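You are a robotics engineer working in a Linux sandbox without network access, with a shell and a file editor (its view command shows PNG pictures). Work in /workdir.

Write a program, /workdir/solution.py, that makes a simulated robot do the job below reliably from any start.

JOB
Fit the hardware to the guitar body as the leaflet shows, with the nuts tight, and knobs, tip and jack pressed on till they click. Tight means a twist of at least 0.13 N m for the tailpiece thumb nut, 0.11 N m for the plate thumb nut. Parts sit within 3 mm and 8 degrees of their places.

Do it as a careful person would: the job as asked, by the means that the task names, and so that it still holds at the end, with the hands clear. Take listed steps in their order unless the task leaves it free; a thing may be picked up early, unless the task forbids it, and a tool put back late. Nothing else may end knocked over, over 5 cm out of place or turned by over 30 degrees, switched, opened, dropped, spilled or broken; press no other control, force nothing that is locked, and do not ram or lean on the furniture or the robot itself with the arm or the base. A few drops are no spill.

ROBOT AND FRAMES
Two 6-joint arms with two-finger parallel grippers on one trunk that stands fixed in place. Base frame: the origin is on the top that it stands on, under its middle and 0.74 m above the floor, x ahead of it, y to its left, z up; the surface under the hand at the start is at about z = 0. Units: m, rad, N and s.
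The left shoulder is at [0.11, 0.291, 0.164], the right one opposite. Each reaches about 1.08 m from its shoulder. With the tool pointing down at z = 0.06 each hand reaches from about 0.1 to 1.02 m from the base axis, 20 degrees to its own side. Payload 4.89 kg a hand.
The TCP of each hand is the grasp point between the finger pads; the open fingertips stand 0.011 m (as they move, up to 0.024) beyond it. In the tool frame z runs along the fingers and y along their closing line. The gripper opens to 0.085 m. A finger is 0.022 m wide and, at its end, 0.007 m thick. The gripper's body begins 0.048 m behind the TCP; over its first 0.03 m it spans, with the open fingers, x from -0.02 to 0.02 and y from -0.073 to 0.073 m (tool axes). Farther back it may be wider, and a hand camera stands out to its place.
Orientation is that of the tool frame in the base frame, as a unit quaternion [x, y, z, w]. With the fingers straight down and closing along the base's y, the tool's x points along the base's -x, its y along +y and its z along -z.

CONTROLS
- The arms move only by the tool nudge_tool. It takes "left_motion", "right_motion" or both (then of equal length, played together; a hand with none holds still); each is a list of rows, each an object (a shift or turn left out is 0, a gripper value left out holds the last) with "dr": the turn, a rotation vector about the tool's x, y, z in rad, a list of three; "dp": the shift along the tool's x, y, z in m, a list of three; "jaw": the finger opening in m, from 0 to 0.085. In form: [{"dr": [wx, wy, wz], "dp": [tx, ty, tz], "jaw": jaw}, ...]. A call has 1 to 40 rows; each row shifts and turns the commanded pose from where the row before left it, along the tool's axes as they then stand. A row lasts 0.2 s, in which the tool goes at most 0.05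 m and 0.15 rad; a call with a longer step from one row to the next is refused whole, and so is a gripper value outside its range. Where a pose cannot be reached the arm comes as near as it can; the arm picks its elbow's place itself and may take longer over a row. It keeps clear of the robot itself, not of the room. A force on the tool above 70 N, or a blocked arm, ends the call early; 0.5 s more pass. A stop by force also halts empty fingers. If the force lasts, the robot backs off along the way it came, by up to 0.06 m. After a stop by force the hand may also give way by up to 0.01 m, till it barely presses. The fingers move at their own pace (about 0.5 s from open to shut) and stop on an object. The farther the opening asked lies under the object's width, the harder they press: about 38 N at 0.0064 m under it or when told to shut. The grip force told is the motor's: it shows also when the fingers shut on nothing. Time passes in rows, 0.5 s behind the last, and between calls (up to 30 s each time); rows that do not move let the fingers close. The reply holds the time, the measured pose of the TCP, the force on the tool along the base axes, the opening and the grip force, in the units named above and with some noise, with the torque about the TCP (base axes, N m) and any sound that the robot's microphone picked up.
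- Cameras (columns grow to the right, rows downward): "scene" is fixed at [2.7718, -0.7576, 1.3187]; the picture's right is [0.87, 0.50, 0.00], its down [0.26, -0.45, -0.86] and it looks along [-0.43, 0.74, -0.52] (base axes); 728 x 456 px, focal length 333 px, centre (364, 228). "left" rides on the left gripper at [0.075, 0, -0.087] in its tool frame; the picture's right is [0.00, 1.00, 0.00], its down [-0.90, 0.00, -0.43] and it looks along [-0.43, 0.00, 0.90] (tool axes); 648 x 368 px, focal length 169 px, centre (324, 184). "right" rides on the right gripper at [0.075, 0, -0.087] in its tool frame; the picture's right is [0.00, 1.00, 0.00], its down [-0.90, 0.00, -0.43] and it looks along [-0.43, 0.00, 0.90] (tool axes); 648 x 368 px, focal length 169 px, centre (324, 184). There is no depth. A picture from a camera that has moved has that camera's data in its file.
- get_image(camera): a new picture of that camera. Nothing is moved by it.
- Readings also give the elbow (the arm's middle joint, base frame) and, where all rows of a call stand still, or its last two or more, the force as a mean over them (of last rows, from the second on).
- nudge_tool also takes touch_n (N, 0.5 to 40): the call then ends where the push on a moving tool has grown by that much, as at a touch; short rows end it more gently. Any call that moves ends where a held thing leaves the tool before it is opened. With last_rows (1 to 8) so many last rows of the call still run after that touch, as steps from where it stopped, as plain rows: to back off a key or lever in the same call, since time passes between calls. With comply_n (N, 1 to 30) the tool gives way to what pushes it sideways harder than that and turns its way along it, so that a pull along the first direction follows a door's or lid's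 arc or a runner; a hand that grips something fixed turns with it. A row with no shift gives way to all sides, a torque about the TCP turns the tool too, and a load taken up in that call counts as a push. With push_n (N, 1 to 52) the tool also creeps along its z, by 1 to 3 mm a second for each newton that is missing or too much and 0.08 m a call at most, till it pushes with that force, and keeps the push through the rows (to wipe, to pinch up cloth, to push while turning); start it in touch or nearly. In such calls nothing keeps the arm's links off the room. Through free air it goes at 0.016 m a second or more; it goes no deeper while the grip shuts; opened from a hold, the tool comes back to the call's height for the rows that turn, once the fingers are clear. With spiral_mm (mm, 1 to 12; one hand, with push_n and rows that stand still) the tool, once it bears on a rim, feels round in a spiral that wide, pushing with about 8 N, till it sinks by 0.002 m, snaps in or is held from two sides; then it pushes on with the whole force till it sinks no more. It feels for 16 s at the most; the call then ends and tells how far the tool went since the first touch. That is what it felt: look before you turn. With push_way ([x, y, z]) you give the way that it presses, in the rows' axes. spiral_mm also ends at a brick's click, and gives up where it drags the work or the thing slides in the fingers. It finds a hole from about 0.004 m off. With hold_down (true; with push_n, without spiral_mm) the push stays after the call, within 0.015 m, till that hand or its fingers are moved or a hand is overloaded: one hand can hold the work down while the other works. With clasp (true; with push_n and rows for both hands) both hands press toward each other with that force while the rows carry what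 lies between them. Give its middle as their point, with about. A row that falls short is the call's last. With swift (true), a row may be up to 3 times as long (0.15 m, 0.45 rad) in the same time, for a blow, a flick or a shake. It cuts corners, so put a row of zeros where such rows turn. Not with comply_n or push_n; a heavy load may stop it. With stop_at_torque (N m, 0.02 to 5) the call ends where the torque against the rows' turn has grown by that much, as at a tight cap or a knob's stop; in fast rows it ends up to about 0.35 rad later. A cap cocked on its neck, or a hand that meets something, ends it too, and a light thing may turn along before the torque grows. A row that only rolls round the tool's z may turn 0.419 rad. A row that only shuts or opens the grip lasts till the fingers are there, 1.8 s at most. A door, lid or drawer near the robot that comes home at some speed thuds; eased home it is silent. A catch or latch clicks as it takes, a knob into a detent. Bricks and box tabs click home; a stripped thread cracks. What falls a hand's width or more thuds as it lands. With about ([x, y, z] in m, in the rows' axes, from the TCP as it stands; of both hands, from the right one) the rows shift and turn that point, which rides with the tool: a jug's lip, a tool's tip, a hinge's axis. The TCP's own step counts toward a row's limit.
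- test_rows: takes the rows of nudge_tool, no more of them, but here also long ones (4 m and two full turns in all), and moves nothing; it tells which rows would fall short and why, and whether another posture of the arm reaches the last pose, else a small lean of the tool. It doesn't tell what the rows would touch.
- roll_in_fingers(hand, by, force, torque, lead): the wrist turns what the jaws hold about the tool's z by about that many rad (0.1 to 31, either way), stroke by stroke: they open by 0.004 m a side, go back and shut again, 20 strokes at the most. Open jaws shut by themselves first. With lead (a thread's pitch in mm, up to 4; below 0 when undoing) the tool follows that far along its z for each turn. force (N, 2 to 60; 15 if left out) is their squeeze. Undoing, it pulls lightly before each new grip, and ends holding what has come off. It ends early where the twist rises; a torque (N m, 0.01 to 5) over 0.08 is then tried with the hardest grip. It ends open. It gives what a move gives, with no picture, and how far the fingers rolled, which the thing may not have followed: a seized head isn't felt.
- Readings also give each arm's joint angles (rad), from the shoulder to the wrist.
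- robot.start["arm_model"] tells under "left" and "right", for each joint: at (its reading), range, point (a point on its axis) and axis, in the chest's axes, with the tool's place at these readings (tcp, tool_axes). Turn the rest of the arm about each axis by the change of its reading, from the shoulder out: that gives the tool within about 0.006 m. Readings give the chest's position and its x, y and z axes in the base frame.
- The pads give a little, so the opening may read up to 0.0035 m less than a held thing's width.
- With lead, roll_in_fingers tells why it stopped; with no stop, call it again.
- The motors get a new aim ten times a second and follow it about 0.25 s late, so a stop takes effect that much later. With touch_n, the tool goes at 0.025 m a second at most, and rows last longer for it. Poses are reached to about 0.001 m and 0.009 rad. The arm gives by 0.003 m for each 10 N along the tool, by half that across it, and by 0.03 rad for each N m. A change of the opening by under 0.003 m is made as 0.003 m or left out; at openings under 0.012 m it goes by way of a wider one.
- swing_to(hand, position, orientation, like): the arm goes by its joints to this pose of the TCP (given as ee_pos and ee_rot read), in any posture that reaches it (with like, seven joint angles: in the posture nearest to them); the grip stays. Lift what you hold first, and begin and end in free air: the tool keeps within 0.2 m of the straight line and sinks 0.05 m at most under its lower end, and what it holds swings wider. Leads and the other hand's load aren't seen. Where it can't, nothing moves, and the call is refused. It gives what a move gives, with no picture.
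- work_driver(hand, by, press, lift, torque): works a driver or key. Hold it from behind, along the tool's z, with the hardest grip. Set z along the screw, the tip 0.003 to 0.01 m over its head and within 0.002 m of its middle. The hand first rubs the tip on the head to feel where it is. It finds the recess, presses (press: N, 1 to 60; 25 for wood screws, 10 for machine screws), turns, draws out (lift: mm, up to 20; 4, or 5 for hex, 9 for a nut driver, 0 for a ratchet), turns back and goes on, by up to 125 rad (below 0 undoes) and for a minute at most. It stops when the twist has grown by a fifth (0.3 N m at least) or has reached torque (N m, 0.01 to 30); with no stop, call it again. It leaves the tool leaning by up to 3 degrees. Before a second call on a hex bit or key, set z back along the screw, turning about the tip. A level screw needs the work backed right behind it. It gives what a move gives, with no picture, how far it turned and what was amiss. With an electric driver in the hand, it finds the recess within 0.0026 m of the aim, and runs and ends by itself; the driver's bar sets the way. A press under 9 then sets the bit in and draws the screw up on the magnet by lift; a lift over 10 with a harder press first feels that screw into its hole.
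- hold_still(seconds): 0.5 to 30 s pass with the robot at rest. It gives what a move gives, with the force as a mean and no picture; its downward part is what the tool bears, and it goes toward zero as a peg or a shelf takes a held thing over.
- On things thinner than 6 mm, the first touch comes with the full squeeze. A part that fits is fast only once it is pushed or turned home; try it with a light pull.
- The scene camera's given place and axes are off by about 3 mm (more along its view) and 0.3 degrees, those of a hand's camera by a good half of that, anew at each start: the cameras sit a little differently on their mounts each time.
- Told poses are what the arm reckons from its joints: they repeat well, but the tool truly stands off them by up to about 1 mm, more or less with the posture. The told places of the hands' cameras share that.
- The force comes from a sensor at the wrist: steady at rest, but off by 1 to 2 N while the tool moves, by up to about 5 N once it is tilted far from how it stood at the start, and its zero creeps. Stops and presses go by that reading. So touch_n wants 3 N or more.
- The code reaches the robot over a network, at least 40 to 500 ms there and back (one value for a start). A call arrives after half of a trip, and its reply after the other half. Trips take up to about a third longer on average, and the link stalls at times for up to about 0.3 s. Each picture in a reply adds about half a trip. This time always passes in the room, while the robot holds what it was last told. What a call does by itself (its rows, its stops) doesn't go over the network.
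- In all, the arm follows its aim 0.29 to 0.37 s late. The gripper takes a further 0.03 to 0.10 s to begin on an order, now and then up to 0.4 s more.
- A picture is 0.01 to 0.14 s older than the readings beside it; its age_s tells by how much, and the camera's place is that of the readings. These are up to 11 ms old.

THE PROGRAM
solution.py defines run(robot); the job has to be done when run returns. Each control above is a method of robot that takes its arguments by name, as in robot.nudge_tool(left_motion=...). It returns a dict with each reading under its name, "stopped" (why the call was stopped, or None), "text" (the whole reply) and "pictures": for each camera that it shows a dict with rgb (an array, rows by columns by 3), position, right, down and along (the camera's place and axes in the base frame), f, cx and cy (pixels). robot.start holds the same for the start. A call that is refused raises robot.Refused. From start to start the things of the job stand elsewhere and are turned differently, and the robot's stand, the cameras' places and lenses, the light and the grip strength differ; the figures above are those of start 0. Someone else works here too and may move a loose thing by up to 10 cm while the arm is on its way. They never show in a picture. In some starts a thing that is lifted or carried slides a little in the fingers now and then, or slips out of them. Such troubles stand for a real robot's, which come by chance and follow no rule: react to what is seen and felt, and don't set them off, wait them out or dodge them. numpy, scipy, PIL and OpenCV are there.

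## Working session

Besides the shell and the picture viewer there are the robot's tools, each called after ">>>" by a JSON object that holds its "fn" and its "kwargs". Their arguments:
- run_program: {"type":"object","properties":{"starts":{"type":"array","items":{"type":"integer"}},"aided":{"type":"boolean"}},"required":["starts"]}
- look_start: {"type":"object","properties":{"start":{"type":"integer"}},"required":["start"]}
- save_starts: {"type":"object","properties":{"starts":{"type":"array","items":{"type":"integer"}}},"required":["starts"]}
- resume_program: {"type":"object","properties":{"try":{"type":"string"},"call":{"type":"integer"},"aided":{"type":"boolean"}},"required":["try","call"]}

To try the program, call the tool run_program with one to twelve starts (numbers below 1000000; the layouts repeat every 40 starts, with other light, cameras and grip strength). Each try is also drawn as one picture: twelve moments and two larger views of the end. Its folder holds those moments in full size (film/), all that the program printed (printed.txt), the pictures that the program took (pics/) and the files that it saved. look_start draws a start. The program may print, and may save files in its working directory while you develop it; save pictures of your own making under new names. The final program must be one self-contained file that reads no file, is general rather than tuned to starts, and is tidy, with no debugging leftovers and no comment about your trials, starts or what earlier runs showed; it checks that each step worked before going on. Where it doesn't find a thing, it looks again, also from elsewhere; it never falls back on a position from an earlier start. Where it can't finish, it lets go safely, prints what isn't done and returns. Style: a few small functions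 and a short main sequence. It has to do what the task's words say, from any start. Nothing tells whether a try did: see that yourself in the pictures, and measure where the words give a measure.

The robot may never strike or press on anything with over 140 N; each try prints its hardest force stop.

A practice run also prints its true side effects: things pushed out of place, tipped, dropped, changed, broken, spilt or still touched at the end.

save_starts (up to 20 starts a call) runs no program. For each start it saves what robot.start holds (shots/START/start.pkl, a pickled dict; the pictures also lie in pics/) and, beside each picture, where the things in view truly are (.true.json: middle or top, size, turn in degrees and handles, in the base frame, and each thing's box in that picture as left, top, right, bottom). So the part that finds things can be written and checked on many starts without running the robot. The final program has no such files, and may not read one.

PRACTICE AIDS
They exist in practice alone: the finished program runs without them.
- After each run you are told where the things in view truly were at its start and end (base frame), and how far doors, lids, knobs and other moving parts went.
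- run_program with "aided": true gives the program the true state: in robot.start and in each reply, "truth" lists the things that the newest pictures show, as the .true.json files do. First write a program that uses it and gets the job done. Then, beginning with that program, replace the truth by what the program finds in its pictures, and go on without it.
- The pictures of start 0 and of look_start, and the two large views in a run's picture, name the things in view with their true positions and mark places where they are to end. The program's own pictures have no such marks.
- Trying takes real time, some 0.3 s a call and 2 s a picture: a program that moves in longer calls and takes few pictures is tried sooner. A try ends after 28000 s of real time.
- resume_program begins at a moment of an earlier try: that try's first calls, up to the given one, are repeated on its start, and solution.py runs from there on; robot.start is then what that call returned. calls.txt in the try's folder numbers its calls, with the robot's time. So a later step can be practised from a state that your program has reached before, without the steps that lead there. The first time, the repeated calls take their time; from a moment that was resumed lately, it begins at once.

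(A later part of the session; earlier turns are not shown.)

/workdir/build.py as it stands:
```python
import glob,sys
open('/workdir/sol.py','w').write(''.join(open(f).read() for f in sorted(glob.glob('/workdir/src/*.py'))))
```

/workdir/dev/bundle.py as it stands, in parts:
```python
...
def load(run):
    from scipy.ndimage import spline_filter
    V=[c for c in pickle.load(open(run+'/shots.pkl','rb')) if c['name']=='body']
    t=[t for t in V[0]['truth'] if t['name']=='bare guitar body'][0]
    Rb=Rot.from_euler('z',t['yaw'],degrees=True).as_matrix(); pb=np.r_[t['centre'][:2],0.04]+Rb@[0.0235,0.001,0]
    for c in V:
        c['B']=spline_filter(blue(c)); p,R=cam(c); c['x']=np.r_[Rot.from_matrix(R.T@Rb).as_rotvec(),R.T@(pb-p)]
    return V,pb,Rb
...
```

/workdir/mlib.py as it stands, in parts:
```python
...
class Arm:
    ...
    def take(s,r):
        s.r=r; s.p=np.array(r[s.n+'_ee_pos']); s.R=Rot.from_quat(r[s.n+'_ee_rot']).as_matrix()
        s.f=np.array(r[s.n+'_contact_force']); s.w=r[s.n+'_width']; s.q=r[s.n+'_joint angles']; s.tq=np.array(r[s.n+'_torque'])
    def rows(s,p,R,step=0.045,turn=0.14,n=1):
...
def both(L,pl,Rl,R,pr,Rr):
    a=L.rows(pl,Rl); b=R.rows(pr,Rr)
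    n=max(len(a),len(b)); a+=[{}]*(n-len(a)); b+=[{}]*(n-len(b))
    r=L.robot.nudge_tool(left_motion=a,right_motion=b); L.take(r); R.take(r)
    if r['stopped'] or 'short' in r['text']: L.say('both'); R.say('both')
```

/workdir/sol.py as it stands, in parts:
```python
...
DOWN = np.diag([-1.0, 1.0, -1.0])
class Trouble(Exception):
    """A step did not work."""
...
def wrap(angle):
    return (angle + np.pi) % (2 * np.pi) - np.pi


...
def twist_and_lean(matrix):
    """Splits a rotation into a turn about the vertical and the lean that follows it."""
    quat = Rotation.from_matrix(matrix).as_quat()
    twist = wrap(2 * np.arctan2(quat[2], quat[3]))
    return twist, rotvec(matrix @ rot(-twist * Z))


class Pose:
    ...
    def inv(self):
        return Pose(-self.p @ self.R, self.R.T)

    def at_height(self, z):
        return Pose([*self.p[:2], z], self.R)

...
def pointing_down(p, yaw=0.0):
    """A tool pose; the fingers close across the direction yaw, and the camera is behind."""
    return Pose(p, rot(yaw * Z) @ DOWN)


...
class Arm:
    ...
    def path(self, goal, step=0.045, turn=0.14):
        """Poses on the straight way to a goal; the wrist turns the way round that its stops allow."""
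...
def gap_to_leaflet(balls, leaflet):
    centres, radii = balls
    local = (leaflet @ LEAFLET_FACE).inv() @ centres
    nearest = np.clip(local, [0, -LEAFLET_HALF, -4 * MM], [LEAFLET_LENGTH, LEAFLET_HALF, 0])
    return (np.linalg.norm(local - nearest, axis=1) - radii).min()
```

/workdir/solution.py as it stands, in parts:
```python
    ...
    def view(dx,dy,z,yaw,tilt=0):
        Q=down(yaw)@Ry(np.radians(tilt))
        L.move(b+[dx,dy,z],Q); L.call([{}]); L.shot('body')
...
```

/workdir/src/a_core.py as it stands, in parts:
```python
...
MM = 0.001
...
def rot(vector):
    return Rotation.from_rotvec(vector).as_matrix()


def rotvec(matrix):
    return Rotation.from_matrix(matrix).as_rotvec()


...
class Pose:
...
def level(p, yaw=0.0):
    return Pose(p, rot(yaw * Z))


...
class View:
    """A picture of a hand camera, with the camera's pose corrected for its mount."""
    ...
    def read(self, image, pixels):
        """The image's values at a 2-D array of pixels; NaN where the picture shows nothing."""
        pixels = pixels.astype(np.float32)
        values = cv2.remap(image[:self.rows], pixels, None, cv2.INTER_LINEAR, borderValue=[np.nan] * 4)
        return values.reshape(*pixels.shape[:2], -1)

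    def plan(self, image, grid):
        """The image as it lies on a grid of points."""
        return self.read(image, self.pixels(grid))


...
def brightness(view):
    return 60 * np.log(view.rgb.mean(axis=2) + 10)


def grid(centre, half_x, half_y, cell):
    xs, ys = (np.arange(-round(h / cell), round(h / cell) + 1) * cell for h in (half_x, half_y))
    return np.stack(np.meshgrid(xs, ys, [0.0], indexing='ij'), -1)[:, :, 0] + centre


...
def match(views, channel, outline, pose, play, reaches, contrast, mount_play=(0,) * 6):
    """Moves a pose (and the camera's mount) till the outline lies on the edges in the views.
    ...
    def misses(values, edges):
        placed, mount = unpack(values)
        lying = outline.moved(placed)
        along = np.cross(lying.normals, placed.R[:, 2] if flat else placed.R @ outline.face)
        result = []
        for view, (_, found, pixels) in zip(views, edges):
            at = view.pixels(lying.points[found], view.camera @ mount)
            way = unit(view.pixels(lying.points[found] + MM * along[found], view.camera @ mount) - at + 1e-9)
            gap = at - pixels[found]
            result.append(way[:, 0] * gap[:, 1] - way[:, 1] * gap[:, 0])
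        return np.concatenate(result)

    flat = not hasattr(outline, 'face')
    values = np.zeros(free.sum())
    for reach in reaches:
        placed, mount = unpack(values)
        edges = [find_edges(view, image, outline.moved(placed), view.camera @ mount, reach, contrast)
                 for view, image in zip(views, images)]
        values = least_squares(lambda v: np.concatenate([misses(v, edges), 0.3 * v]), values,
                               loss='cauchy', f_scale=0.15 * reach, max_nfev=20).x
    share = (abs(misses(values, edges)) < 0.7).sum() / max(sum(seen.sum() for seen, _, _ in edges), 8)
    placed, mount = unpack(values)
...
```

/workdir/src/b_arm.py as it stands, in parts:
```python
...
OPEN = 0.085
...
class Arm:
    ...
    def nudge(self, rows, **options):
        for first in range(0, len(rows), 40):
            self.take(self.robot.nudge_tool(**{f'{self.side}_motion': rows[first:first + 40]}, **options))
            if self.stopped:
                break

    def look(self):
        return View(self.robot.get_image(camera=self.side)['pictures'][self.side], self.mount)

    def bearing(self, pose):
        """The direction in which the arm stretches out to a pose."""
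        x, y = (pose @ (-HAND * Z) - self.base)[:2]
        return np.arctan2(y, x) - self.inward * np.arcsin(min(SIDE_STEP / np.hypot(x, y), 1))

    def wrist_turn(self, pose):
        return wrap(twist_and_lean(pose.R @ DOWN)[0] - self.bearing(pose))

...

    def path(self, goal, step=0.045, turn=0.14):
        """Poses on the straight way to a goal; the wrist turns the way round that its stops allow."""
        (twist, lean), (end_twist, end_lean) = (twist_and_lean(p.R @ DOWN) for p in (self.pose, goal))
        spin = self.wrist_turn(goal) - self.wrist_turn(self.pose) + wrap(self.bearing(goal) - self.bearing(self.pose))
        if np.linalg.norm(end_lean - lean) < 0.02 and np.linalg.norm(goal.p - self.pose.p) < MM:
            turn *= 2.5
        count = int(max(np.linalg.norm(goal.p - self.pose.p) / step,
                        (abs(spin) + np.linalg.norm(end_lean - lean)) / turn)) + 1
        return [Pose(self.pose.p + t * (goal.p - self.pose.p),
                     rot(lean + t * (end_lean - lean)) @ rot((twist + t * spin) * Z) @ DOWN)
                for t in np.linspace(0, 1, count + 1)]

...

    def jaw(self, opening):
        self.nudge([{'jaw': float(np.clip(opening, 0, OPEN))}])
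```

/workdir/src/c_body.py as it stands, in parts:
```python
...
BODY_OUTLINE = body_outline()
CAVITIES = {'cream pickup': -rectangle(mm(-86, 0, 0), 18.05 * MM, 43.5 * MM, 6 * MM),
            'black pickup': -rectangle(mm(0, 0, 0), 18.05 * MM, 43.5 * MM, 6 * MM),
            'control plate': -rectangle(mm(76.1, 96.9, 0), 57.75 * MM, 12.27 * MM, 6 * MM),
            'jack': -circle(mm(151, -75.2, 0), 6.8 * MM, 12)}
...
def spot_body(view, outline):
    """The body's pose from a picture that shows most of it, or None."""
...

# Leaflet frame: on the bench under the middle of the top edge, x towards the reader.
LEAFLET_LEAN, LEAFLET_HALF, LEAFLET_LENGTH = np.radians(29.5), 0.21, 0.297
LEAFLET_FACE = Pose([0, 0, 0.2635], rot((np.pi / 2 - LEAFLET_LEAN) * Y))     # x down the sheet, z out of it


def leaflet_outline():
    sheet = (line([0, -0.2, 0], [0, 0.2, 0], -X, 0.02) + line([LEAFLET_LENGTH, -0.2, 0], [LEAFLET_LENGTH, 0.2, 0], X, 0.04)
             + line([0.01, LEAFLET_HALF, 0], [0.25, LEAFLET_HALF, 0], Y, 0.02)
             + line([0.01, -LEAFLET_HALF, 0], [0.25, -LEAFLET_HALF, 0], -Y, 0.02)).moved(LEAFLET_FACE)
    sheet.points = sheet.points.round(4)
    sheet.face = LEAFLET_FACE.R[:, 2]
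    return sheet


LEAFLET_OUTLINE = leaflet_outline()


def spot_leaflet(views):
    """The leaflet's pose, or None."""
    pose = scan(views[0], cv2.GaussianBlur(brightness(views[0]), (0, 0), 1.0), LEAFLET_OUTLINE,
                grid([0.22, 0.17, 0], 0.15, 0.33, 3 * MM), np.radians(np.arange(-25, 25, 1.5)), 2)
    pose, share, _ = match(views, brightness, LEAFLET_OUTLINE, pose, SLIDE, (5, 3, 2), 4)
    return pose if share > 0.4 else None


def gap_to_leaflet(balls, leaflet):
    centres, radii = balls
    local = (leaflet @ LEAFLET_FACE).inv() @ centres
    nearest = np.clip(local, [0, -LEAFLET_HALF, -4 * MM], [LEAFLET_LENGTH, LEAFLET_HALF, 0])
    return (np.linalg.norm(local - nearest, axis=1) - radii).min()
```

View /workdir/dev/v.png

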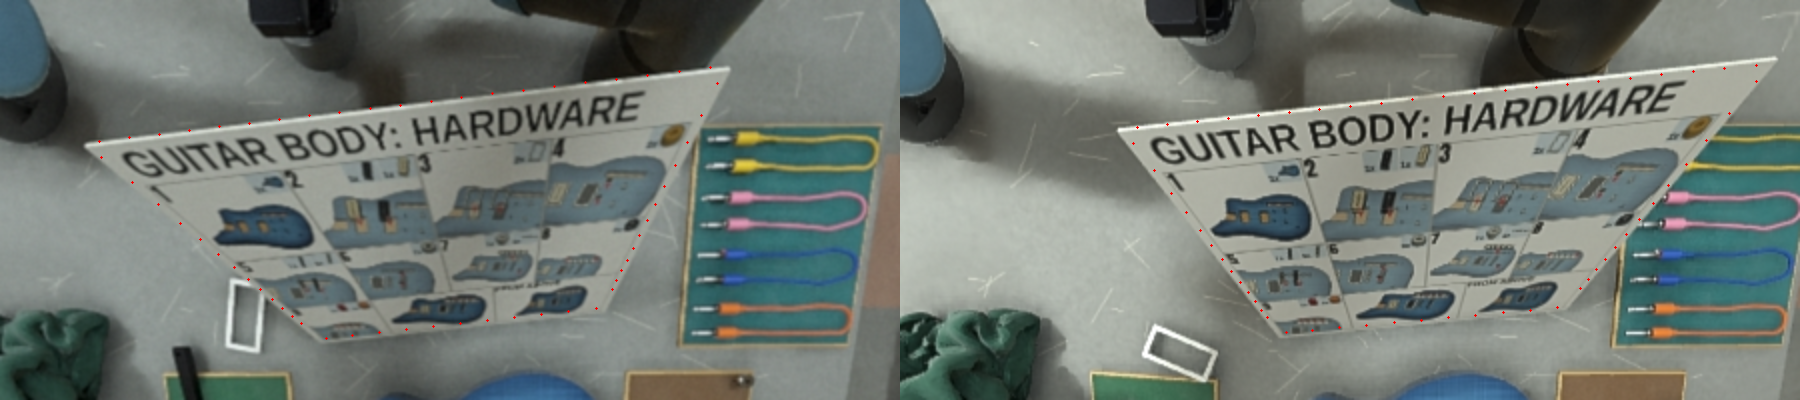

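```bash
cd /workdir && python3 - <<'EOF'
s=open('src/c_body.py').read()
a=s.index("# Leaflet frame"); b=s.index("def gap_to_leaflet")
s=s[:a]+'''# Leaflet frame: on the bench under the middle of the top edge, x towards the reader.
LEAFLET_LEAN, LEAFLET_HALF, LEAFLET_LENGTH = np.radians(29.5), 0.211, 0.3
LEAFLET_FACE = Pose([0, 0, 0.264], rot((np.pi / 2 - LEAFLET_LEAN) * Y))     # x down the sheet, z out of it


def spot_leaflet(view):
    """The leaflet's pose, or None: a bright top edge over a dark title, on a sheet full of print."""
    light = brightness(view)
    ink = np.minimum(cv2.morphologyEx(light, cv2.MORPH_BLACKHAT, np.ones((9, 9))) / 30, 1)
    glint = np.minimum(cv2.morphologyEx(light, cv2.MORPH_TOPHAT, np.ones((5, 5))) / 15, 1)
    ink, glint = cv2.GaussianBlur(ink, (0, 0), 1.5), cv2.GaussianBlur(glint, (0, 0), 0.8)
    across = np.linspace(-1, 1, 21)
    cues = [(glint, 0, across * 0.205, 1), (glint, 0, [-0.23, -0.22, 0.22, 0.23], -0.3), (ink, 0, across * 0.2, -1),
            (ink, 0.02, across * 0.185, 1), (ink, 0.03, across * 0.185, 1), (ink, -0.01, across * 0.2, -1),
            (ink, 0.025, [-0.21, -0.2, 0.2, 0.21], -0.5)]

    def score(places, yaw):
        total = 0
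        for image, down, sideways, weight in cues:
            points = level(np.zeros(3), yaw) @ LEAFLET_FACE @ np.array([[down, y, 0] for y in sideways])
            total += weight * np.nan_to_num(view.plan(image, places.reshape(-1, 1, 3) + points)).mean(axis=(1, 2))
        return total

    pose = level([0.22, 0.17, 0])
    for places, yaws in ((grid(0, 0.15, 0.33, 4 * MM)[:, ::3], np.arange(-24, 25, 1.5)),
                         (grid(0, 0.005, 0.02, MM), np.arange(-2, 2.1, 0.5))):
        places, yaws = places + pose.p, pose.yaw + np.radians(yaws)
        scores = np.array([score(places, yaw) for yaw in yaws])
        turn, place = np.unravel_index(scores.argmax(), scores.shape)
        pose = level(places.reshape(-1, 3)[place], yaws[turn])
    pose.score = scores.max()
    return pose if scores.max() > 0.5 else None


'''+s[b:]
open('src/c_body.py','w').write(s)
s=open('src/a_core.py').read()
s=s.replace("along = np.cross(lying.normals, placed.R[:, 2] if flat else placed.R @ outline.face)","along = np.cross(lying.normals, placed.R[:, 2])").replace("    flat = not hasattr(outline, 'face')\n","")
open('src/a_core.py','w').write(s)
EOF
python3 build.py; cat > dev/t2.py <<'EOF'
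import sys,pickle,time,glob; sys.path.insert(0,'/workdir')
from sol import *
np.set_printoptions(suppress=True,precision=4,linewidth=200)
ALL=sum(CAVITIES.values(),BODY_OUTLINE)
for run in ('012_start24','012_start33','012_start32'):
    S=pickle.load(open(f'runs/{run}/shots.pkl','rb')); v=View(S[0],Pose()); t=time.time()
    l=spot_leaflet(v); print(l and ((l@[0.056,0,0]),np.degrees(l.yaw),l.score),time.time()-t,[(x['centre'],x['yaw']) for x in S[0]['truth'] if 'leaf' in x['name']])
    b=spot_body(View(S[10],Pose()),ALL)
    for idx in ([1,2,4,5],list(range(1,21))):
        t=time.time(); p,sh,m=match([View(S[i],Pose()) for i in idx],blueness,ALL,b,(.01,.01,.002,.003,.003,.05),(6,3,2,2),12,(.002,.002,.003,.005,.005,.005))
        print('  ',p.p,np.degrees(rotvec(p.R)),round(sh,2),m.p*1e3,np.degrees(rotvec(m.R)),round(time.time()-t,1))
EOF
python3 dev/t2.py
```

```text
(array([0.2967, 0.1689, 0.    ]), np.float64(6.000000000000002), np.float32(1.1237382)) 1.5998880863189697 [([0.294, 0.17, 0.133], 96.0)]
   [0.6192 0.1956 0.0441] [-0.0357 -0.0596 90.1225] 0.97 [-0.7044 -0.6763 -0.5122] [-0.2046 -0.0854  0.0031] 0.3
   [0.6192 0.1955 0.0435] [-0.0473 -0.0164 90.068 ] 0.96 [-0.6726 -1.0661  0.2302] [-0.2089 -0.0946  0.0396] 0.7
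(array([0.2609, 0.2094, 0.    ]), np.float64(3.5), np.float32(0.94891053)) 0.945349931716919 []
   [0.5663 0.196  0.0432] [ 0.0022 -0.0707 92.7844] 0.94 [-1.2365 -1.6454 -2.7018] [-0.2193  0.0402  0.0378] 0.1
   [0.5664 0.196  0.0437] [-0.0133 -0.0201 92.7901] 0.93 [-1.292  -1.1001 -2.7902] [-0.0834  0.0614  0.0053] 1.1
(array([0.2797, 0.2384, 0.    ]), np.float64(5.5), np.float32(1.0134041)) 0.8875772953033447 [([0.288, 0.261, 0.133], 95.0)]
   [0.6171 0.2454 0.0447] [-0.0781 -0.0214 90.1658] 0.97 [ 1.4284 -0.9006  0.8816] [-0.1449 -0.1056 -0.0657] 0.2
   [0.6171 0.2454 0.0434] [-0.0508  0.0049 90.0137] 0.97 [ 1.4904 -1.2959  2.2151] [-0.076  -0.1395  0.0642] 0.6
```

```bash
cd /workdir && python3 - <<'EOF'
s=open('src/b_arm.py').read()
a=s.index("    def path(self"); b=s.index("    def jaw(self")
s=s[:a]+'''    def path(self, start, goal, step):
        """Poses on the straight way to a goal; the wrist turns the way round that its stops allow."""
        (twist, lean), (_, end_lean) = twist_and_lean(start.R @ DOWN), twist_and_lean(goal.R @ DOWN)
        spin = self.wrist_turn(goal) - self.wrist_turn(start) + wrap(self.bearing(goal) - self.bearing(start))
        count = int(max(np.linalg.norm(goal.p - start.p) / step, (abs(spin) + np.linalg.norm(end_lean - lean)) / 0.14))
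        return [Pose(start.p + t * (goal.p - start.p), rot(lean + t * (end_lean - lean)) @ rot((twist + t * spin) * Z) @ DOWN)
                for t in np.linspace(0, 1, count + 2)[1:]]

    def go(self, *goals, jaw=None, step=0.045, **options):
        poses = [self.pose]
        for goal in goals:
            poses += self.path(poses[-1], goal, step)
        rows = [{'dp': (a.inv() @ b.p).tolist(), 'dr': rotvec(a.R.T @ b.R).tolist()} for a, b in zip(poses, poses[1:])]
        if jaw is not None:
            rows[0]['jaw'] = float(jaw)
        self.nudge(rows, **options)

'''+s[b:]
open('src/b_arm.py','w').write(s)
EOF
cat > src/e_bench.py <<'EOF'


# ---------------------------------------------------------------- the bench

TRAVEL_Z = {'left': 0.14, 'right': 0.2}
REST = {'left': pointing_down([0.5, 0.62, 0.38]), 'right': pointing_down([0.45, -0.7, 0.36], -0.5)}
LEAFLET_GRIP = LEAFLET_FACE @ Pose([0.015, -0.11, -0.002], np.column_stack([-Y, -Z, X]))
LEAFLET_ASIDE_Y = 0.015


class Bench:
    """The two arms, and what is known about the things on the bench."""

    def __init__(self, robot):
        self.left, self.right = Arm(robot, 'left'), Arm(robot, 'right')
        self.body = self.leaflet = self.leaflet_home = None
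        self.fitted = []

    def can_reach(self, arm, pose, leaflet=None):
        balls = arm.balls(pose)
        return balls is not None and gap_to_leaflet(balls, leaflet or self.leaflet) > 0.008

    def travel(self, arm, goal, jaw=None):
        """Up, across and down to a pose."""
        height = TRAVEL_Z[arm.side]
        way = [goal]
        if np.linalg.norm((goal.p - arm.pose.p)[:2]) > 0.01 or abs(wrap(goal.yaw - arm.pose.yaw)) > 0.1:
            way = [pose.at_height(height) for pose in (arm.pose, goal) if pose.p[2] < height - 0.01] + way
        arm.go(*way, jaw=jaw)
        if arm.stopped:
            raise Trouble(f'the {arm.side} arm was stopped: {arm.stopped}')

    def rest(self, arm):
        self.travel(arm, REST[arm.side])

    def clear_start(self):
        for arm in (self.right, self.left):
            arm.go(arm.pose.at_height(0.4), REST[arm.side].at_height(0.4), jaw=OPEN)

    # The leaflet stands in the way of the left upper arm, so it is slid aside for a while.

    def find_leaflet(self, near_y=0.2):
        for x, y in ((0.42, 0), (0.46, 0.08), (0.46, -0.08)):
            self.travel(self.left, Pose([x, max(near_y + y, 0.05), 0.4], rot(0.3 * Y) @ DOWN), jaw=OPEN)
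            self.leaflet = spot_leaflet(self.left.look())
            if self.leaflet:
                self.leaflet_home = self.leaflet_home or self.leaflet
                return
        raise Trouble('the leaflet was not found')

    def slide_leaflet(self, goal):
        arm = self.left
        self.rest(self.right)
        for _ in range(3):
            self.find_leaflet(self.leaflet.p[1])
            if np.linalg.norm(self.leaflet.p - goal.p) < 0.02 and abs(self.leaflet.yaw - goal.yaw) < 0.1:
                return
            grip, put = self.leaflet @ LEAFLET_GRIP, goal @ LEAFLET_GRIP
            back = Pose(-0.07 * Z)
            arm.go(pointing_down(grip.p + [0.08, 0, 0.13], np.pi / 2), grip @ back, jaw=0.06)
            arm.go(grip, step=0.02)
            arm.jaw(0)
            if arm.opening > 1.5 * MM:
                arm.go(grip + 5 * MM * Z, put + 5 * MM * Z, put, step=0.016)
            arm.jaw(0.06)
            arm.go(arm.pose @ back, pointing_down(arm.pose.p + [0.08, 0, 0.13], np.pi / 2))
        raise Trouble('the leaflet could not be slid')

    def body_edges(self):
        return sum((edges for name, edges in CAVITIES.items() if name not in self.fitted), BODY_OUTLINE)

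    def find_body(self):
        for x, y in ((0.6, 0.24), (0.55, 0.36), (0.55, 0.12)):
            self.travel(self.left, pointing_down([x, y, 0.36]))
            self.body = spot_body(self.left.look(), self.body_edges())
            if self.body:
                return
        raise Trouble('the guitar body was not found')

    def calibrate(self):
        """Works out how the left camera sits on its mount from views of the body's cavities."""
        views = []
        for x, y, z, turn in ((0.03, 0.01, 0.1, -90), (0.03, 0.03, 0.06, -180), (0.03, 0.04, 0.1, -45),
                              (0.0, 0.03, 0.06, 0), (0.03, 0.06, 0.06, 50), (0.03, 0.02, 0.05, -90)):
            self.travel(self.left, pointing_down(self.body @ [x, y, z], self.body.yaw + np.radians(turn)))
            views.append(self.left.look())
        self.body, share, mount = match(views, blueness, self.body_edges(), self.body, (0.01, 0.01, MM, 0.002, 0.002, 0.05),
                                        (6, 3, 2, 2), 12, (0.002, 0.002, 0.003, 0.005, 0.005, 0.005))
        if share > 0.8:
            self.left.mount = self.left.mount @ mount
        return share > 0.8
EOF
python3 build.py
cat > devlib.py <<'EOF'
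import sys,pickle; sys.path.insert(0,'/workdir')
import numpy as np, sol
from sol import *
np.set_printoptions(suppress=True,precision=4,linewidth=220)
class Spy:
    """wraps robot: logs calls, keeps pictures and truth"""
    def __init__(s,robot,verbose=True):
        s.robot=robot; s.start=robot.start; s.Refused=robot.Refused; s.shots=[]; s.truth={}; s.tag=''; s.last=robot.start; s.verbose=verbose; s.log=open('log.txt','w'); s.n=0
        s.note(robot.start)
    def note(s,r):
        for t in r.get('truth') or []:
            l=s.truth.setdefault(t['name'],[]); 
            l[:]=[x for x in l if np.linalg.norm(np.subtract(x['centre'],t['centre']))>0.008]+[t]
    def __getattr__(s,name):
        def f(**k):
            r=getattr(s.robot,name)(**k); s.n+=1
            if name=='get_image':
                h=k['camera']; d=dict(r['pictures'][h]); d.update(hand=h,name=s.tag,truth=r.get('truth'),n=s.n)
                if h!='scene': d.update(p=s.last[h+'_ee_pos'],quat=s.last[h+'_ee_rot'],w=s.last[h+'_width'])
                s.shots.append(d); s.note(r); print(s.n,'picture',len(s.shots)-1,h,s.tag,file=s.log)
            elif name!='test_rows':
                s.last=r; h=k.get('hand') or ('right' if 'right_motion' in k else 'left')
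                extra=[l for l in r['text'].split('\n') if l and not l.startswith(('time','left_','right_','chest'))]
                R=Rotation.from_quat(r[h+'_ee_rot']).as_matrix(); tw,le=twist_and_lean(R@DOWN)
                opts={a:b for a,b in k.items() if not a.endswith('motion') and a!='hand'}
                print(s.n,f"t{r['time']:.0f}",name[:5],h[0],(np.array(r[h+'_ee_pos'])*1e3).round(1),f'{np.degrees(tw):.1f}',np.degrees(le[:2]).round(1),'f',np.array(r[h+'_contact_force']),'tq',np.array(r[h+'_torque']),f"w{r[h+'_width']*1e3:.1f} g{r[h+'_grip_force']:.0f}",opts or '',r['stopped'] or '',extra or '',file=s.log,flush=True)
            return r
        return f
    def say(s,*a): print('#',*a,file=s.log,flush=True)
    def save(s,**k): pickle.dump(dict(shots=s.shots,truth=s.truth,**k),open('data.pkl','wb'))
EOF
cat > solution.py <<'EOF'
import sys; sys.path.insert(0,'/workdir')
from devlib import *
GREEN=('cream pickup','black pickup','pickup ring','tailpiece','guitar bridge')
BROWN=('barrel jack','control plate','guitar knob','plate thumb nut','tailpiece thumb nut','bridge collar','switch tip')
def run(robot):
    S=Spy(robot); B=Bench(S); L,R=B.left,B.right
    try:
        B.clear_start(); S.tag='leaflet'; B.find_leaflet(); S.tag='body'; B.find_body(); S.tag='calib'; S.say('calib',B.calibrate(),B.body.p,B.leaflet.p,B.leaflet.yaw)
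        B.rest(L)
        def view(arm,p,z,yaws=(0,.5,-.5,1,-1,1.57,-1.57,2.2,-2.2),back=0):
            for a in yaws:
                g=pointing_down([p[0],p[1],z],a)@Pose([-0.075+back,0,0])
                if B.can_reach(arm,g) and B.can_reach(arm,g.at_height(max(z,TRAVEL_Z[arm.side]))):
                    B.travel(arm,g); arm.look(); return a
            S.say('unreachable',arm.side,p,z)
        S.tag='gsurvey'
        for x,y in ((.4,-.2),(.55,-.2),(.7,-.2),(.7,-.04),(.55,-.04),(.4,-.04)): view(R,(x,y),0.2)
        for n in GREEN:
            for t in list(S.truth.get(n,[])): S.tag='close '+n; view(R,t['centre'],0.11)
        S.tag='leaflet'; B.slide_leaflet(Pose([B.leaflet.p[0],LEAFLET_ASIDE_Y,0],B.leaflet.R))
        S.tag='bsurvey'; y0=B.body.p[1]
        for y,xs in ((.23,(.4,.5,.6,.7,.78)),(.35,(.78,.7,.6,.5,.4)),(.47,(.4,.5,.6,.7,.78))):
            for x in xs: view(L,(x,y0+y),0.14)
        for n,l in list(S.truth.items()):
            if n in BROWN or 'tip' in n:
                for t in list(l):
                    S.tag='close '+n; a=view(L,t['centre'],0.075)
                    if a is not None: S.tag='hover '+n; L.go(pointing_down([*t['centre'][:2],0.075],a)); L.look()
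        S.tag='leaflet'; B.slide_leaflet(B.leaflet_home); B.rest(L)
    except Trouble as e: print('TROUBLE',e)
    finally: S.save(mount=(L.mount.p,L.mount.R),body=B.body and (B.body.p,B.body.R))
EOF
```

```text
(no output)
```

>>> {"fn": "run_program", "kwargs": {"starts": [40,41,72], "aided": true}}

```text
start 40: the program ran to its end; ended at 84 s after 65 calls; force stops 0; side effects: none; picture: runs/013_start40/film.png
truly, at the start (base frame, m): bare guitar body middle [0.562, 0.27, 0.034], turned 90.0 degrees; cream pickup middle [0.733, -0.029, 0.023], turned 180.0 degrees; pickup ring middle [0.535, -0.037, 0.013], turned 179.0 degrees; black pickup middle [0.623, -0.038, 0.023], turned 179.0 degrees; pickup ring middle [0.449, -0.035, 0.013], turned 179.0 degrees; guitar bridge middle [0.718, -0.131, 0.016], turned -102.0 degrees; tailpiece middle [0.529, -0.118, 0.016], turned -84.0 degrees; control plate middle [0.57, 0.558, 0.024], turned -180.0 degrees; bridge collar middle [0.689, 0.65, 0.013], turned -84.0 degrees; bridge collar middle [0.723, 0.697, 0.013], turned -172.0 degrees; tailpiece thumb nut middle [0.704, 0.591, 0.015], turned 14.0 degrees; tailpiece thumb nut middle [0.725, 0.633, 0.015], turned 3.0 degrees; barrel jack middle [0.444, 0.713, 0.02], turned 175.0 degrees; plate thumb nut middle [0.597, 0.622, 0.014], turned 90.0 degrees; plate thumb nut middle [0.563, 0.696, 0.014], turned -145.0 degrees; guitar knob middle [0.558, 0.607, 0.018], turned 62.0 degrees
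truly, at the end (base frame, m): bare guitar body middle [0.562, 0.27, 0.034], turned 90.0 degrees; cream pickup middle [0.733, -0.029, 0.023], turned 180.0 degrees; pickup ring middle [0.535, -0.037, 0.013], turned 179.0 degrees; black pickup middle [0.623, -0.038, 0.023], turned 179.0 degrees; pickup ring middle [0.449, -0.035, 0.013], turned 179.0 degrees; guitar bridge middle [0.718, -0.131, 0.016], turned -102.0 degrees; tailpiece middle [0.529, -0.118, 0.016], turned -84.0 degrees; control plate middle [0.57, 0.558, 0.024], turned -180.0 degrees
TROUBLE the leaflet could not be slid

start 41: the program ran to its end; ended at 140 s after 68 calls; force stops 0; side effects: none; picture: runs/013_start41/film.png
truly, at the start (base frame, m): bare guitar body middle [0.602, 0.179, 0.034], turned 91.0 degrees; cream pickup middle [0.72, -0.282, 0.021], turned 166.0 degrees; pickup ring middle [0.583, -0.143, 0.013], turned -179.0 degrees; black pickup middle [0.67, -0.121, 0.023], turned 20.0 degrees; pickup ring middle [0.497, -0.145, 0.013], turned -179.0 degrees; guitar bridge middle [0.785, -0.26, 0.016], turned 19.0 degrees; tailpiece middle [0.529, -0.218, 0.016], turned 91.0 degrees; control plate middle [0.62, 0.458, 0.024], turned 180.0 degrees; tailpiece thumb nut middle [0.766, 0.481, 0.015], turned 28.0 degrees; tailpiece thumb nut middle [0.7, 0.58, 0.015], turned 90.0 degrees; guitar knob middle [0.594, 0.522, 0.018], turned 90.0 degrees; guitar knob middle [0.598, 0.564, 0.018], turned -168.0 degrees; guitar knob middle [0.541, 0.522, 0.018], turned 90.0 degrees; green parts board middle [0.62, -0.178, 0.005], turned 91.0 degrees; orange jack plug middle [0.364, 0.546, 0.016], turned 0.0 degrees; blue jack plug middle [0.324, 0.546, 0.016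], turned 178.0 degrees
truly, at the end (base frame, m): bare guitar body middle [0.602, 0.179, 0.034], turned 91.0 degrees; cream pickup middle [0.72, -0.282, 0.021], turned 166.0 degrees; pickup ring middle [0.583, -0.143, 0.013], turned -179.0 degrees; black pickup middle [0.67, -0.121, 0.023], turned 20.0 degrees; pickup ring middle [0.497, -0.145, 0.013], turned -179.0 degrees; guitar bridge middle [0.785, -0.26, 0.016], turned 19.0 degrees; tailpiece middle [0.529, -0.218, 0.016], turned 91.0 degrees; control plate middle [0.62, 0.458, 0.024], turned 180.0 degrees; bridge collar middle [0.579, 0.603, 0.013], turned 152.0 degrees; tailpiece thumb nut middle [0.7, 0.58, 0.015], turned 90.0 degrees; barrel jack middle [0.647, 0.658, 0.011], turned 38.0 degrees; plate thumb nut middle [0.706, 0.527, 0.014], turned -41.0 degrees; plate thumb nut middle [0.647, 0.58, 0.014], turned 90.0 degrees; guitar knob middle [0.594, 0.522, 0.018], turned 90.0 degrees; guitar knob middle [0.598, 0.564, 0.018], turned -168.0 degrees; guitar knob middle [0.541, 0.522, 0.018], turned 90.0 degrees
TROUBLE the leaflet could not be slid

start 72: the program ran to its end; ended at 199 s after 152 calls; force stops 0; side effects: none; picture: runs/013_start72/film.png
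truly, at the start (base frame, m): bare guitar body middle [0.618, 0.22, 0.034], turned 90.0 degrees; cream pickup middle [0.616, -0.224, 0.023], turned -37.0 degrees; pickup ring middle [0.589, -0.104, 0.013], turned 176.0 degrees; black pickup middle [0.677, -0.11, 0.023], turned 176.0 degrees; pickup ring middle [0.425, -0.084, 0.009], turned 156.0 degrees; guitar bridge middle [0.719, -0.209, 0.016], turned -132.0 degrees; tailpiece middle [0.514, -0.213, 0.016], turned -169.0 degrees; control plate middle [0.62, 0.508, 0.024], turned -180.0 degrees; tailpiece thumb nut middle [0.701, 0.647, 0.015], turned 1.0 degrees; tailpiece thumb nut middle [0.577, 0.551, 0.015], turned -75.0 degrees; barrel jack middle [0.517, 0.636, 0.02], turned -49.0 degrees; plate thumb nut middle [0.777, 0.571, 0.014], turned -22.0 degrees; plate thumb nut middle [0.598, 0.587, 0.014], turned 45.0 degrees; guitar knob middle [0.738, 0.653, 0.018], turned -141.0 degrees; guitar knob middle [0.557, 0.64, 0.018], turned -58.0 degrees; guitar knob middle [0.541, 0.572, 0.018], turned 90.0 degrees
truly, at the end (base frame, m): bare guitar body middle [0.618, 0.22, 0.034], turned 90.0 degrees; cream pickup middle [0.616, -0.224, 0.023], turned -37.0 degrees; pickup ring middle [0.589, -0.104, 0.013], turned 176.0 degrees; black pickup middle [0.677, -0.11, 0.023], turned 176.0 degrees; pickup ring middle [0.432, -0.09, 0.009], turned 168.0 degrees; guitar bridge middle [0.719, -0.209, 0.016], turned -132.0 degrees; tailpiece middle [0.514, -0.213, 0.016], turned -169.0 degrees; control plate middle [0.62, 0.508, 0.024], turned -180.0 degrees; tailpiece thumb nut middle [0.577, 0.551, 0.015], turned -75.0 degrees; barrel jack middle [0.517, 0.636, 0.02], turned -49.0 degrees; plate thumb nut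 middle [0.598, 0.587, 0.014], turned 45.0 degrees; guitar knob middle [0.557, 0.64, 0.018], turned -58.0 degrees; guitar knob middle [0.541, 0.572, 0.018], turned 90.0 degrees; orange jack plug middle [0.398, 0.596, 0.016], turned 1.0 degrees; orange jack plug middle [0.364, 0.596, 0.016], turned 0.0 degrees; brown parts board middle [0.62, 0.57, 0.005], turned 90.0 degrees
```

```bash
cd /workdir && grep -v picture runs/013_start40/log.txt | cut -c1-250 | tail -22; echo; grep -v picture runs/013_start41/log.txt | cut -c1-250 | tail -22; grep -h "#" runs/013*/log.txt; cat > dev/t2.py <<'EOF'
import sys,pickle,time,glob; sys.path.insert(0,'/workdir')
from sol import *
np.set_printoptions(suppress=True,precision=3,linewidth=200)
for run in sorted(glob.glob(sys.argv[1])):
    for i,s in enumerate(pickle.load(open(f'{run}/data.pkl','rb'))['shots']):
        if s['name']=='leaflet':
            l=spot_leaflet(View(s,Pose())); print(run,i,s['p'],l and ((l@[0.056,0,0]),round(np.degrees(l.yaw),1),round(float(l.score),2)),[(x['centre'],x['yaw']) for x in s['truth'] if 'leaf' in x['name']])
EOF
python3 dev/t2.py 'runs/013*'
```

```text
38 t46 nudge r [523.9 -35.8 109.5] -0.1 [-0.2  0. ] f [ 1.1  1.  -1. ] tq [-0.13  0.17  0.03] w85.3 g0   ["right joints allow a turn about the tool's z of: [2.443, -3.491]"]
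40 t49 nudge r [ 604.  -118.2  109.7] 0.0 [0.  0.1] f [0.8 0.  0.1] tq [0.   0.11 0.01] w85.3 g0   ["right joints allow a turn about the tool's z of: [2.618, -3.316]"]
42 t52 nudge r [ 793.7 -130.3  110.2] 0.0 [0.  0.1] f [ 0.7  0.8 -0.3] tq [-0.11  0.13  0.  ] w85.3 g0   ["right joints allow a turn about the tool's z of: [2.793, -3.142]"]
44 t57 nudge r [ 449.9 -700.9  359. ] -28.4 [-0.1 -0.2] f [ 0.8  1.  -0.1] tq [-0.12  0.14 -0.01] w85.3 g0   ["right joints allow a turn about the tool's z of: [3.316, -2.618]"]
45 t58 nudge l [449.9 621.  387.8] 0.8 [-1.9 -0.1] f [-0.6  0.5  0.9] tq [-0.08 -0.11  0.01] w85.3 g0   ['left hand out of reach, approached as far as the arm can: row 1 (row 1: joint 1 at its end (1 is at the shoulder); short by 0.04 m and 0.052 rad
47 t61 nudge l [449.1 619.7 387.8] 1.3 [-1.9 -0.1] f [-0.7  0.4  0.5] tq [-0.07 -0.12  0.  ] w60.3 g0   ['left hand out of reach, approached as far as the arm can: row 1 (row 1: joint 1 at its end (1 is at the shoulder); short by 0.033 m and 0.122 ra
48 t62 nudge l [448.4 618.4 386.9] 1.8 [-1.8 -0.1] f [-0.5  0.   0.3] tq [-0.03 -0.09  0.  ] w60.3 g0   ['left hand out of reach, approached as far as the arm can: row 1 (row 1: joint 1 at its end (1 is at the shoulder); short by 0.018 m and 0.07 rad
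49 t63 nudge l [448.4 618.4 386.8] 1.8 [-1.8 -0.1] f [ 0.   0.  -0.1] tq [-0.03 -0.01  0.  ] w0.0 g29   ["left joints allow a turn about the tool's z of: [5.934, 0.0]"]
50 t65 nudge l [448.4 618.4 386.7] 1.8 [-1.8 -0.1] f [-0.2  0.3 -0.1] tq [-0.08 -0.02 -0.01] w60.3 g0   ["left joints allow a turn about the tool's z of: [5.934, 0.0]"]
51 t66 nudge l [452.2 622.5 460.5] 6.2 [-1.9 -0.4] f [ 0.5 -0.9  0. ] tq [0.12 0.04 0.  ] w60.3 g0   ['left hand out of reach, approached as far as the arm can: row 3 (row 3: joint 1, 6 at its end (1 is at the shoulder); short by 0.004 m and 0.052 ra
52 t68 nudge l [451.3 618.2 459.1] 5.6 [-2.5 -0. ] f [-0.6  0.4  0.7] tq [-0.07 -0.12  0.04] w85.3 g0   ['left hand out of reach, approached as far as the arm can: row 1 (row 1: joint 1, 6 at its end (1 is at the shoulder); short by 0.038 m and 0.035
54 t70 nudge l [451.3 618.2 459.1] 5.6 [-2.5 -0. ] f [-0.2  0.5  0.8] tq [-0.09 -0.06  0.04] w60.3 g0   ['left hand out of reach, approached as far as the arm can: row 1 (row 1: joint 1, 6 at its end (1 is at the shoulder); short by 0.041 m and 0.14 
55 t71 nudge l [450.2 616.5 457.8] 5.6 [-2.5 -0.1] f [-0.2 -0.4  0.8] tq [ 0.06 -0.04  0.  ] w60.3 g0   ['left hand out of reach, approached as far as the arm can: row 1 (row 1: joint 1, 6 at its end (1 is at the shoulder); short by 0.018 m and 0.07 
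56 t72 nudge l [450.3 616.5 457.8] 5.6 [-2.5 -0. ] f [-0.3 -0.6  1.1] tq [ 0.09 -0.05  0.01] w0.0 g32   ["left joints allow a turn about the tool's z of: [6.109, 0.0]"]
57 t74 nudge l [450.3 616.5 457.7] 5.6 [-2.5 -0. ] f [-0.6 -0.6  1. ] tq [ 0.09 -0.1   0.01] w60.3 g0   ["left joints allow a turn about the tool's z of: [6.109, 0.0]"]
58 t75 nudge l [450.4 621.5 528.6] 6.1 [-3.  -0.3] f [-0.6 -0.5 -0.3] tq [ 0.07 -0.12  0.  ] w60.3 g0   ['left hand out of reach, approached as far as the arm can: row 3 (row 3: joint 1, 6 at its end (1 is at the shoulder); short by 0.008 m and 0.122
59 t77 nudge l [450.2 616.6 526.2] 5.6 [-3.  -0.3] f [-0.3 -0.5  0. ] tq [ 0.05 -0.07  0.02] w85.3 g0   ['left hand out of reach, approached as far as the arm can: row 1 (row 1: joint 1, 6 at its end (1 is at the shoulder); short by 0.035 m and 0.035
61 t79 nudge l [449.6 615.3 526.2] 5.6 [-3.  -0.3] f [-0.4 -0.6  0.3] tq [ 0.08 -0.07  0.02] w60.3 g0   ['left hand out of reach, approached as far as the arm can: row 1 (row 1: joint 1, 6 at its end (1 is at the shoulder); short by 0.044 m and 0.105
62 t80 nudge l [449.7 614.  525. ] 5.6 [-3.  -0.3] f [-0.1 -0.3  0.1] tq [ 0.03 -0.01  0.01] w60.3 g0   ['left hand out of reach, approached as far as the arm can: row 1 (row 1: joint 1, 6 at its end (1 is at the shoulder); short by 0.019 m and 0.052
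63 t82 nudge l [449.8 614.  524.9] 5.6 [-3.  -0.3] f [-0.2 -0.4  0. ] tq [ 0.02 -0.02  0.01] w0.0 g31   ["left joints allow a turn about the tool's z of: [6.109, 0.0]"]
64 t83 nudge l [449.8 614.  524.9] 5.6 [-3.  -0.3] f [-0.3 -0.1  0.1] tq [-0.01 -0.03  0.02] w60.3 g0   ["left joints allow a turn about the tool's z of: [6.109, 0.0]"]
65 t84 nudge l [448.3 615.9 553. ] 5.7 [-3.  -0.3] f [ 0.2 -0.6  0.1] tq [ 0.06  0.03 -0.02] w60.3 g0   ['left hand out of reach, approached as far as the arm can: row 1 (row 1: joint 1, 3, 6 at its end (1 is at the shoulder); short by 0.007 m and 0.

44 t81 nudge r [ 446.4 -697.3  358.6] -28.8 [-0.1 -0.2] f [ 0.   0.7 -0.3] tq [-0.08  0.    0.  ] w85.1 g0   ["right joints allow a turn about the tool's z of: [3.316, -2.618]"]
45 t84 nudge l [420.4 117.1 399.5] 0.2 [ 0.1 17.1] f [-0.7  0.3 -0.5] tq [-0.02 -0.03  0.  ] w85.1 g0   ["left joints allow a turn about the tool's z of: [3.316, -2.618]"]
47 t90 nudge l [224.5  23.4 312. ] 91.3 [  0.4 -29.7] f [0.8 1.  0.6] tq [-0.12  0.14 -0.04] w60.5 g0   ["left joints allow a turn about the tool's z of: [5.585, -0.349]"]
48 t92 nudge l [258.   24.3 249.2] 91.8 [  0.8 -29.7] f [0.5 1.  1. ] tq [-0.13  0.14 -0.04] w60.5 g0   ["left joints allow a turn about the tool's z of: [5.585, -0.349]"]
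49 t94 nudge l [258.1  24.3 250.9] 91.3 [  0.9 -29.8] f [0.3 0.8 4.6] tq [ 0.12 -0.04 -0.18] w3.1 g34   ["left joints allow a turn about the tool's z of: [5.585, -0.349]"]
50 t97 nudge l [266.9 -95.1 251. ] 91.1 [  0.3 -29.5] f [-0.3  3.6  5.6] tq [-0.29 -0.12  0.1 ] w3.1 g35   ["left joints allow a turn about the tool's z of: [5.585, -0.349]"]
51 t99 nudge l [266.7 -95.1 250.9] 91.3 [  0.2 -29.6] f [0.2 1.1 0.8] tq [-0.14  0.09 -0.04] w59.9 g0   ["left joints allow a turn about the tool's z of: [5.585, -0.349]"]
52 t101 nudge l [347.8 -96.  377.2] 89.7 [0.  0.6] f [-0.7 -0.2 -0.6] tq [ 0.05 -0.08  0.  ] w59.9 g0   ["left joints allow a turn about the tool's z of: [5.411, -0.524]"]
53 t105 nudge l [420.4 133.7 401.6] -0.2 [ 0.3 17.1] f [-0.5 -0.4 -0.6] tq [ 0.09 -0.03 -0.02] w84.8 g0   ["left joints allow a turn about the tool's z of: [3.316, -2.618]"]
55 t111 nudge l [ 230.3 -118.1  310.6] 91.5 [  0.7 -29.8] f [ 0.8  1.  -0.1] tq [-0.11  0.1  -0.02] w59.9 g0   ["left joints allow a turn about the tool's z of: [5.76, -0.175]"]
56 t113 nudge l [ 263.1 -117.1  249.3] 91.7 [  0.8 -29.2] f [0.4 0.7 0.3] tq [-0.08  0.07 -0.01] w59.9 g0   ["left joints allow a turn about the tool's z of: [5.76, -0.349]"]
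57 t115 nudge l [ 263.3 -117.   249.6] 91.3 [  0.8 -29.5] f [ 1.2 -0.1  0.7] tq [ 0.11 -0.1  -0.12] w3.1 g34   ["left joints allow a turn about the tool's z of: [5.76, -0.349]"]
58 t117 nudge l [266.2 -94.7 250.1] 90.8 [  0.7 -29.3] f [0.5 0.6 1. ] tq [-0.02  0.07 -0.02] w2.8 g34   ["left joints allow a turn about the tool's z of: [5.585, -0.349]"]
59 t118 nudge l [266.1 -94.6 250.1] 91.0 [  0.3 -29.5] f [1.8 0.8 0.8] tq [-0.08  0.26 -0.02] w60.5 g0   ["left joints allow a turn about the tool's z of: [5.585, -0.349]"]
60 t121 nudge l [346.2 -95.2 379.9] 89.8 [-0.1  0.2] f [-0.4  0.  -0.8] tq [ 0.04 -0.04  0.  ] w60.5 g0   ["left joints allow a turn about the tool's z of: [5.411, -0.524]"]
61 t124 nudge l [420.7  50.  399.8] 0.0 [ 0.1 17.2] f [-1.  -0.7 -0.6] tq [ 0.12 -0.1  -0.04] w85.1 g0   ["left joints allow a turn about the tool's z of: [3.491, -2.618]"]
63 t131 nudge l [217.9 -77.  310.4] 90.8 [  0.4 -29.5] f [0.2 0.8 0.4] tq [-0.07  0.07 -0.02] w60.5 g0   ["left joints allow a turn about the tool's z of: [5.76, -0.175]"]
64 t133 nudge l [252.1 -77.  249.8] 91.2 [  0.5 -29.4] f [0.1 0.9 0.9] tq [-0.11  0.1  -0.03] w60.5 g0   ["left joints allow a turn about the tool's z of: [5.76, -0.349]"]
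65 t134 nudge l [252.2 -77.3 251.9] 90.8 [  0.7 -29.7] f [0.2 1.3 5.3] tq [ 0.23  0.01 -0.19] w3.1 g35   ["left joints allow a turn about the tool's z of: [5.76, -0.349]"]
66 t136 nudge l [266.4 -94.2 251.8] 91.3 [  0.6 -29.6] f [-0.2  3.1  7.2] tq [-0.02 -0.01  0.05] w2.8 g35   ["left joints allow a turn about the tool's z of: [5.585, -0.349]"]
67 t138 nudge l [266.4 -94.2 251.6] 91.3 [  0.6 -29.6] f [0.5 1.2 0.5] tq [-0.14  0.12 -0.07] w60.5 g0   ["left joints allow a turn about the tool's z of: [5.585, -0.349]"]
68 t140 nudge l [347.  -95.  377.9] 89.4 [-0.4  0.2] f [-0.8  0.1 -0.5] tq [-0.01 -0.1   0.  ] w60.5 g0   ["left joints allow a turn about the tool's z of: [5.411, -0.524]"]
# calib False [0.5631 0.2971 0.0433] [0.329 0.419 0.   ] -0.03490658503988659
# calib True [0.6013 0.2038 0.0516] [0.26  0.117 0.   ] 0.008726646259971648
# calib True [0.6198 0.2449 0.0437] [0.23  0.243 0.   ] 0.10471975511965981
runs/013_start40 0 [0.4381, 0.6244, 0.3996] (array([0.385, 0.417, 0.   ]), np.float64(-2.0), 0.6) []
runs/013_start40 20 [0.4499, 0.621, 0.3878] (array([0.388, 0.333, 0.   ]), np.float64(-2.0), 0.57) []
runs/013_start40 21 [0.4513, 0.6182, 0.4591] (array([0.385, 0.287, 0.   ]), np.float64(7.0), 0.62) []
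runs/013_start40 22 [0.4502, 0.6166, 0.5262] (array([0.356, 0.125, 0.   ]), np.float64(21.0), 0.64) []
runs/013_start41 0 [0.4191, 0.2002, 0.3981] (array([0.316, 0.117, 0.   ]), np.float64(0.5), 1.09) [([0.315, 0.152, 0.133], 91.0)]
runs/013_start41 20 [0.4204, 0.1171, 0.3995] (array([0.316, 0.142, 0.   ]), np.float64(0.5), 1.01) [([0.315, 0.152, 0.133], 91.0)]
runs/013_start41 21 [0.4204, 0.1337, 0.4016] (array([0.312, 0.032, 0.   ]), np.float64(1.0), 1.01) [([0.311, 0.032, 0.133], 91.0)]
runs/013_start41 22 [0.4207, 0.05, 0.3998] (array([0.305, 0.038, 0.   ]), np.float64(0.0), 0.99) []
runs/013_start72 0 [0.4196, 0.2001, 0.3999] (array([0.286, 0.249, 0.   ]), np.float64(6.0), 1.11) [([0.288, 0.261, 0.133], 95.0)]
runs/013_start72 20 [0.4189, 0.2428, 0.3998] (array([0.291, 0.233, 0.   ]), np.float64(5.5), 1.08) [([0.288, 0.261, 0.133], 95.0)]
runs/013_start72 21 [0.4196, 0.2229, 0.4005] (array([0.281, 0.012, 0.   ]), np.float64(6.5), 0.97) [([0.277, 0.052, 0.133], 97.0)]
runs/013_start72 61 [0.4217, 0.0483, 0.3991] (array([0.278, 0.018, 0.   ]), np.float64(7.5), 1.08) []
runs/013_start72 62 [0.4204, 0.0499, 0.399] (array([0.279, 0.289, 0.   ]), np.float64(7.0), 1.05) []
runs/013_start72 63 [0.4198, 0.2638, 0.4006] (array([0.286, 0.251, 0.   ]), np.float64(6.5), 1.14) [([0.278, 0.261, 0.133], 96.0)]
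```

```bash
cd /workdir && grep -v picture runs/013_start40/log.txt | cut -c1-330 | head -5; head -5 runs/013_start40/calls.txt | cut -c1-200; python3 - <<'EOF'
import pickle,cv2,numpy as np
ims=[]
for r,i in (('41',0),('41',22),('72',21),('72',62)):
    s=pickle.load(open(f'runs/013_start{r}/data.pkl','rb'))['shots'][i]
    ims.append(cv2.resize(s['rgb'][:200,40:620,::-1],None,fx=1.5,fy=1.5))
cv2.imwrite('dev/v.png',np.vstack([np.hstack(ims[:2]),np.hstack(ims[2:])]))
EOF
```

```text
1 t5 nudge r [ 449.9 -699.9  399.7] -28.6 [ 0.1 -0.1] f [ 0.8  0.6 -0.5] tq [-0.11  0.13  0.01] w85.3 g0   ["right joints allow a turn about the tool's z of: [3.316, -2.618]"]
2 t8 nudge l [438.1 624.3 399.7] 0.0 [0. 0.] f [-0.1  0.1  0.6] tq [-0.04 -0.04  0.02] w85.3 g0   ['left hand out of reach, approached as far as the arm can: row 10 (row 10: joint 1 at its end (1 is at the shoulder); short by 0.021 m and 0.0 rad)', "left joints allow a turn about the tool's z of: [5.934, 0.0]"]
3 t9 nudge l [438.1 624.4 399.6] 0.0 [-0.5 -0.2] f [-0.5  0.6  0.6] tq [-0.11 -0.09  0.01] w85.3 g0   ['left hand out of reach, approached as far as the arm can: row 1 (row 1: joint 1 at its end (1 is at the shoulder); short by 0.042 m and 0.035 rad)', "left joints allow a turn about the tool's z of: [5.934, 0.0]"]
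5 t11 nudge l [438.4 623.3 399.5] 0.0 [-0.3 -0.2] f [-1.1  0.9  1. ] tq [-0.16 -0.17  0.01] w85.3 g0   ['left hand out of reach, approached as far as the arm can: row 1 (row 1: joint 1 at its end (1 is at the shoulder); short by 0.041 m and 0.0 rad)', "left joints allow a turn about the tool's z of: [5.934, 0.0]"]
7 t13 nudge l [438.3 623.4 398.6] 0.0 [-0.5 -0.2] f [-0.7  0.7  0. ] tq [-0.09 -0.12  0.01] w85.3 g0   ['left hand out of reach, approached as far as the arm can: row 1 (row 1: joint 1 at its end (1 is at the shoulder); short by 0.04 m and 0.0 rad)', "left joints allow a turn about the tool's z of: [5.934, 0.0]"]
1 4.7 s nudge_tool
2 7.6 s nudge_tool
3 8.7 s nudge_tool
4 8.8 s get_image
5 11.0 s nudge_tool
```

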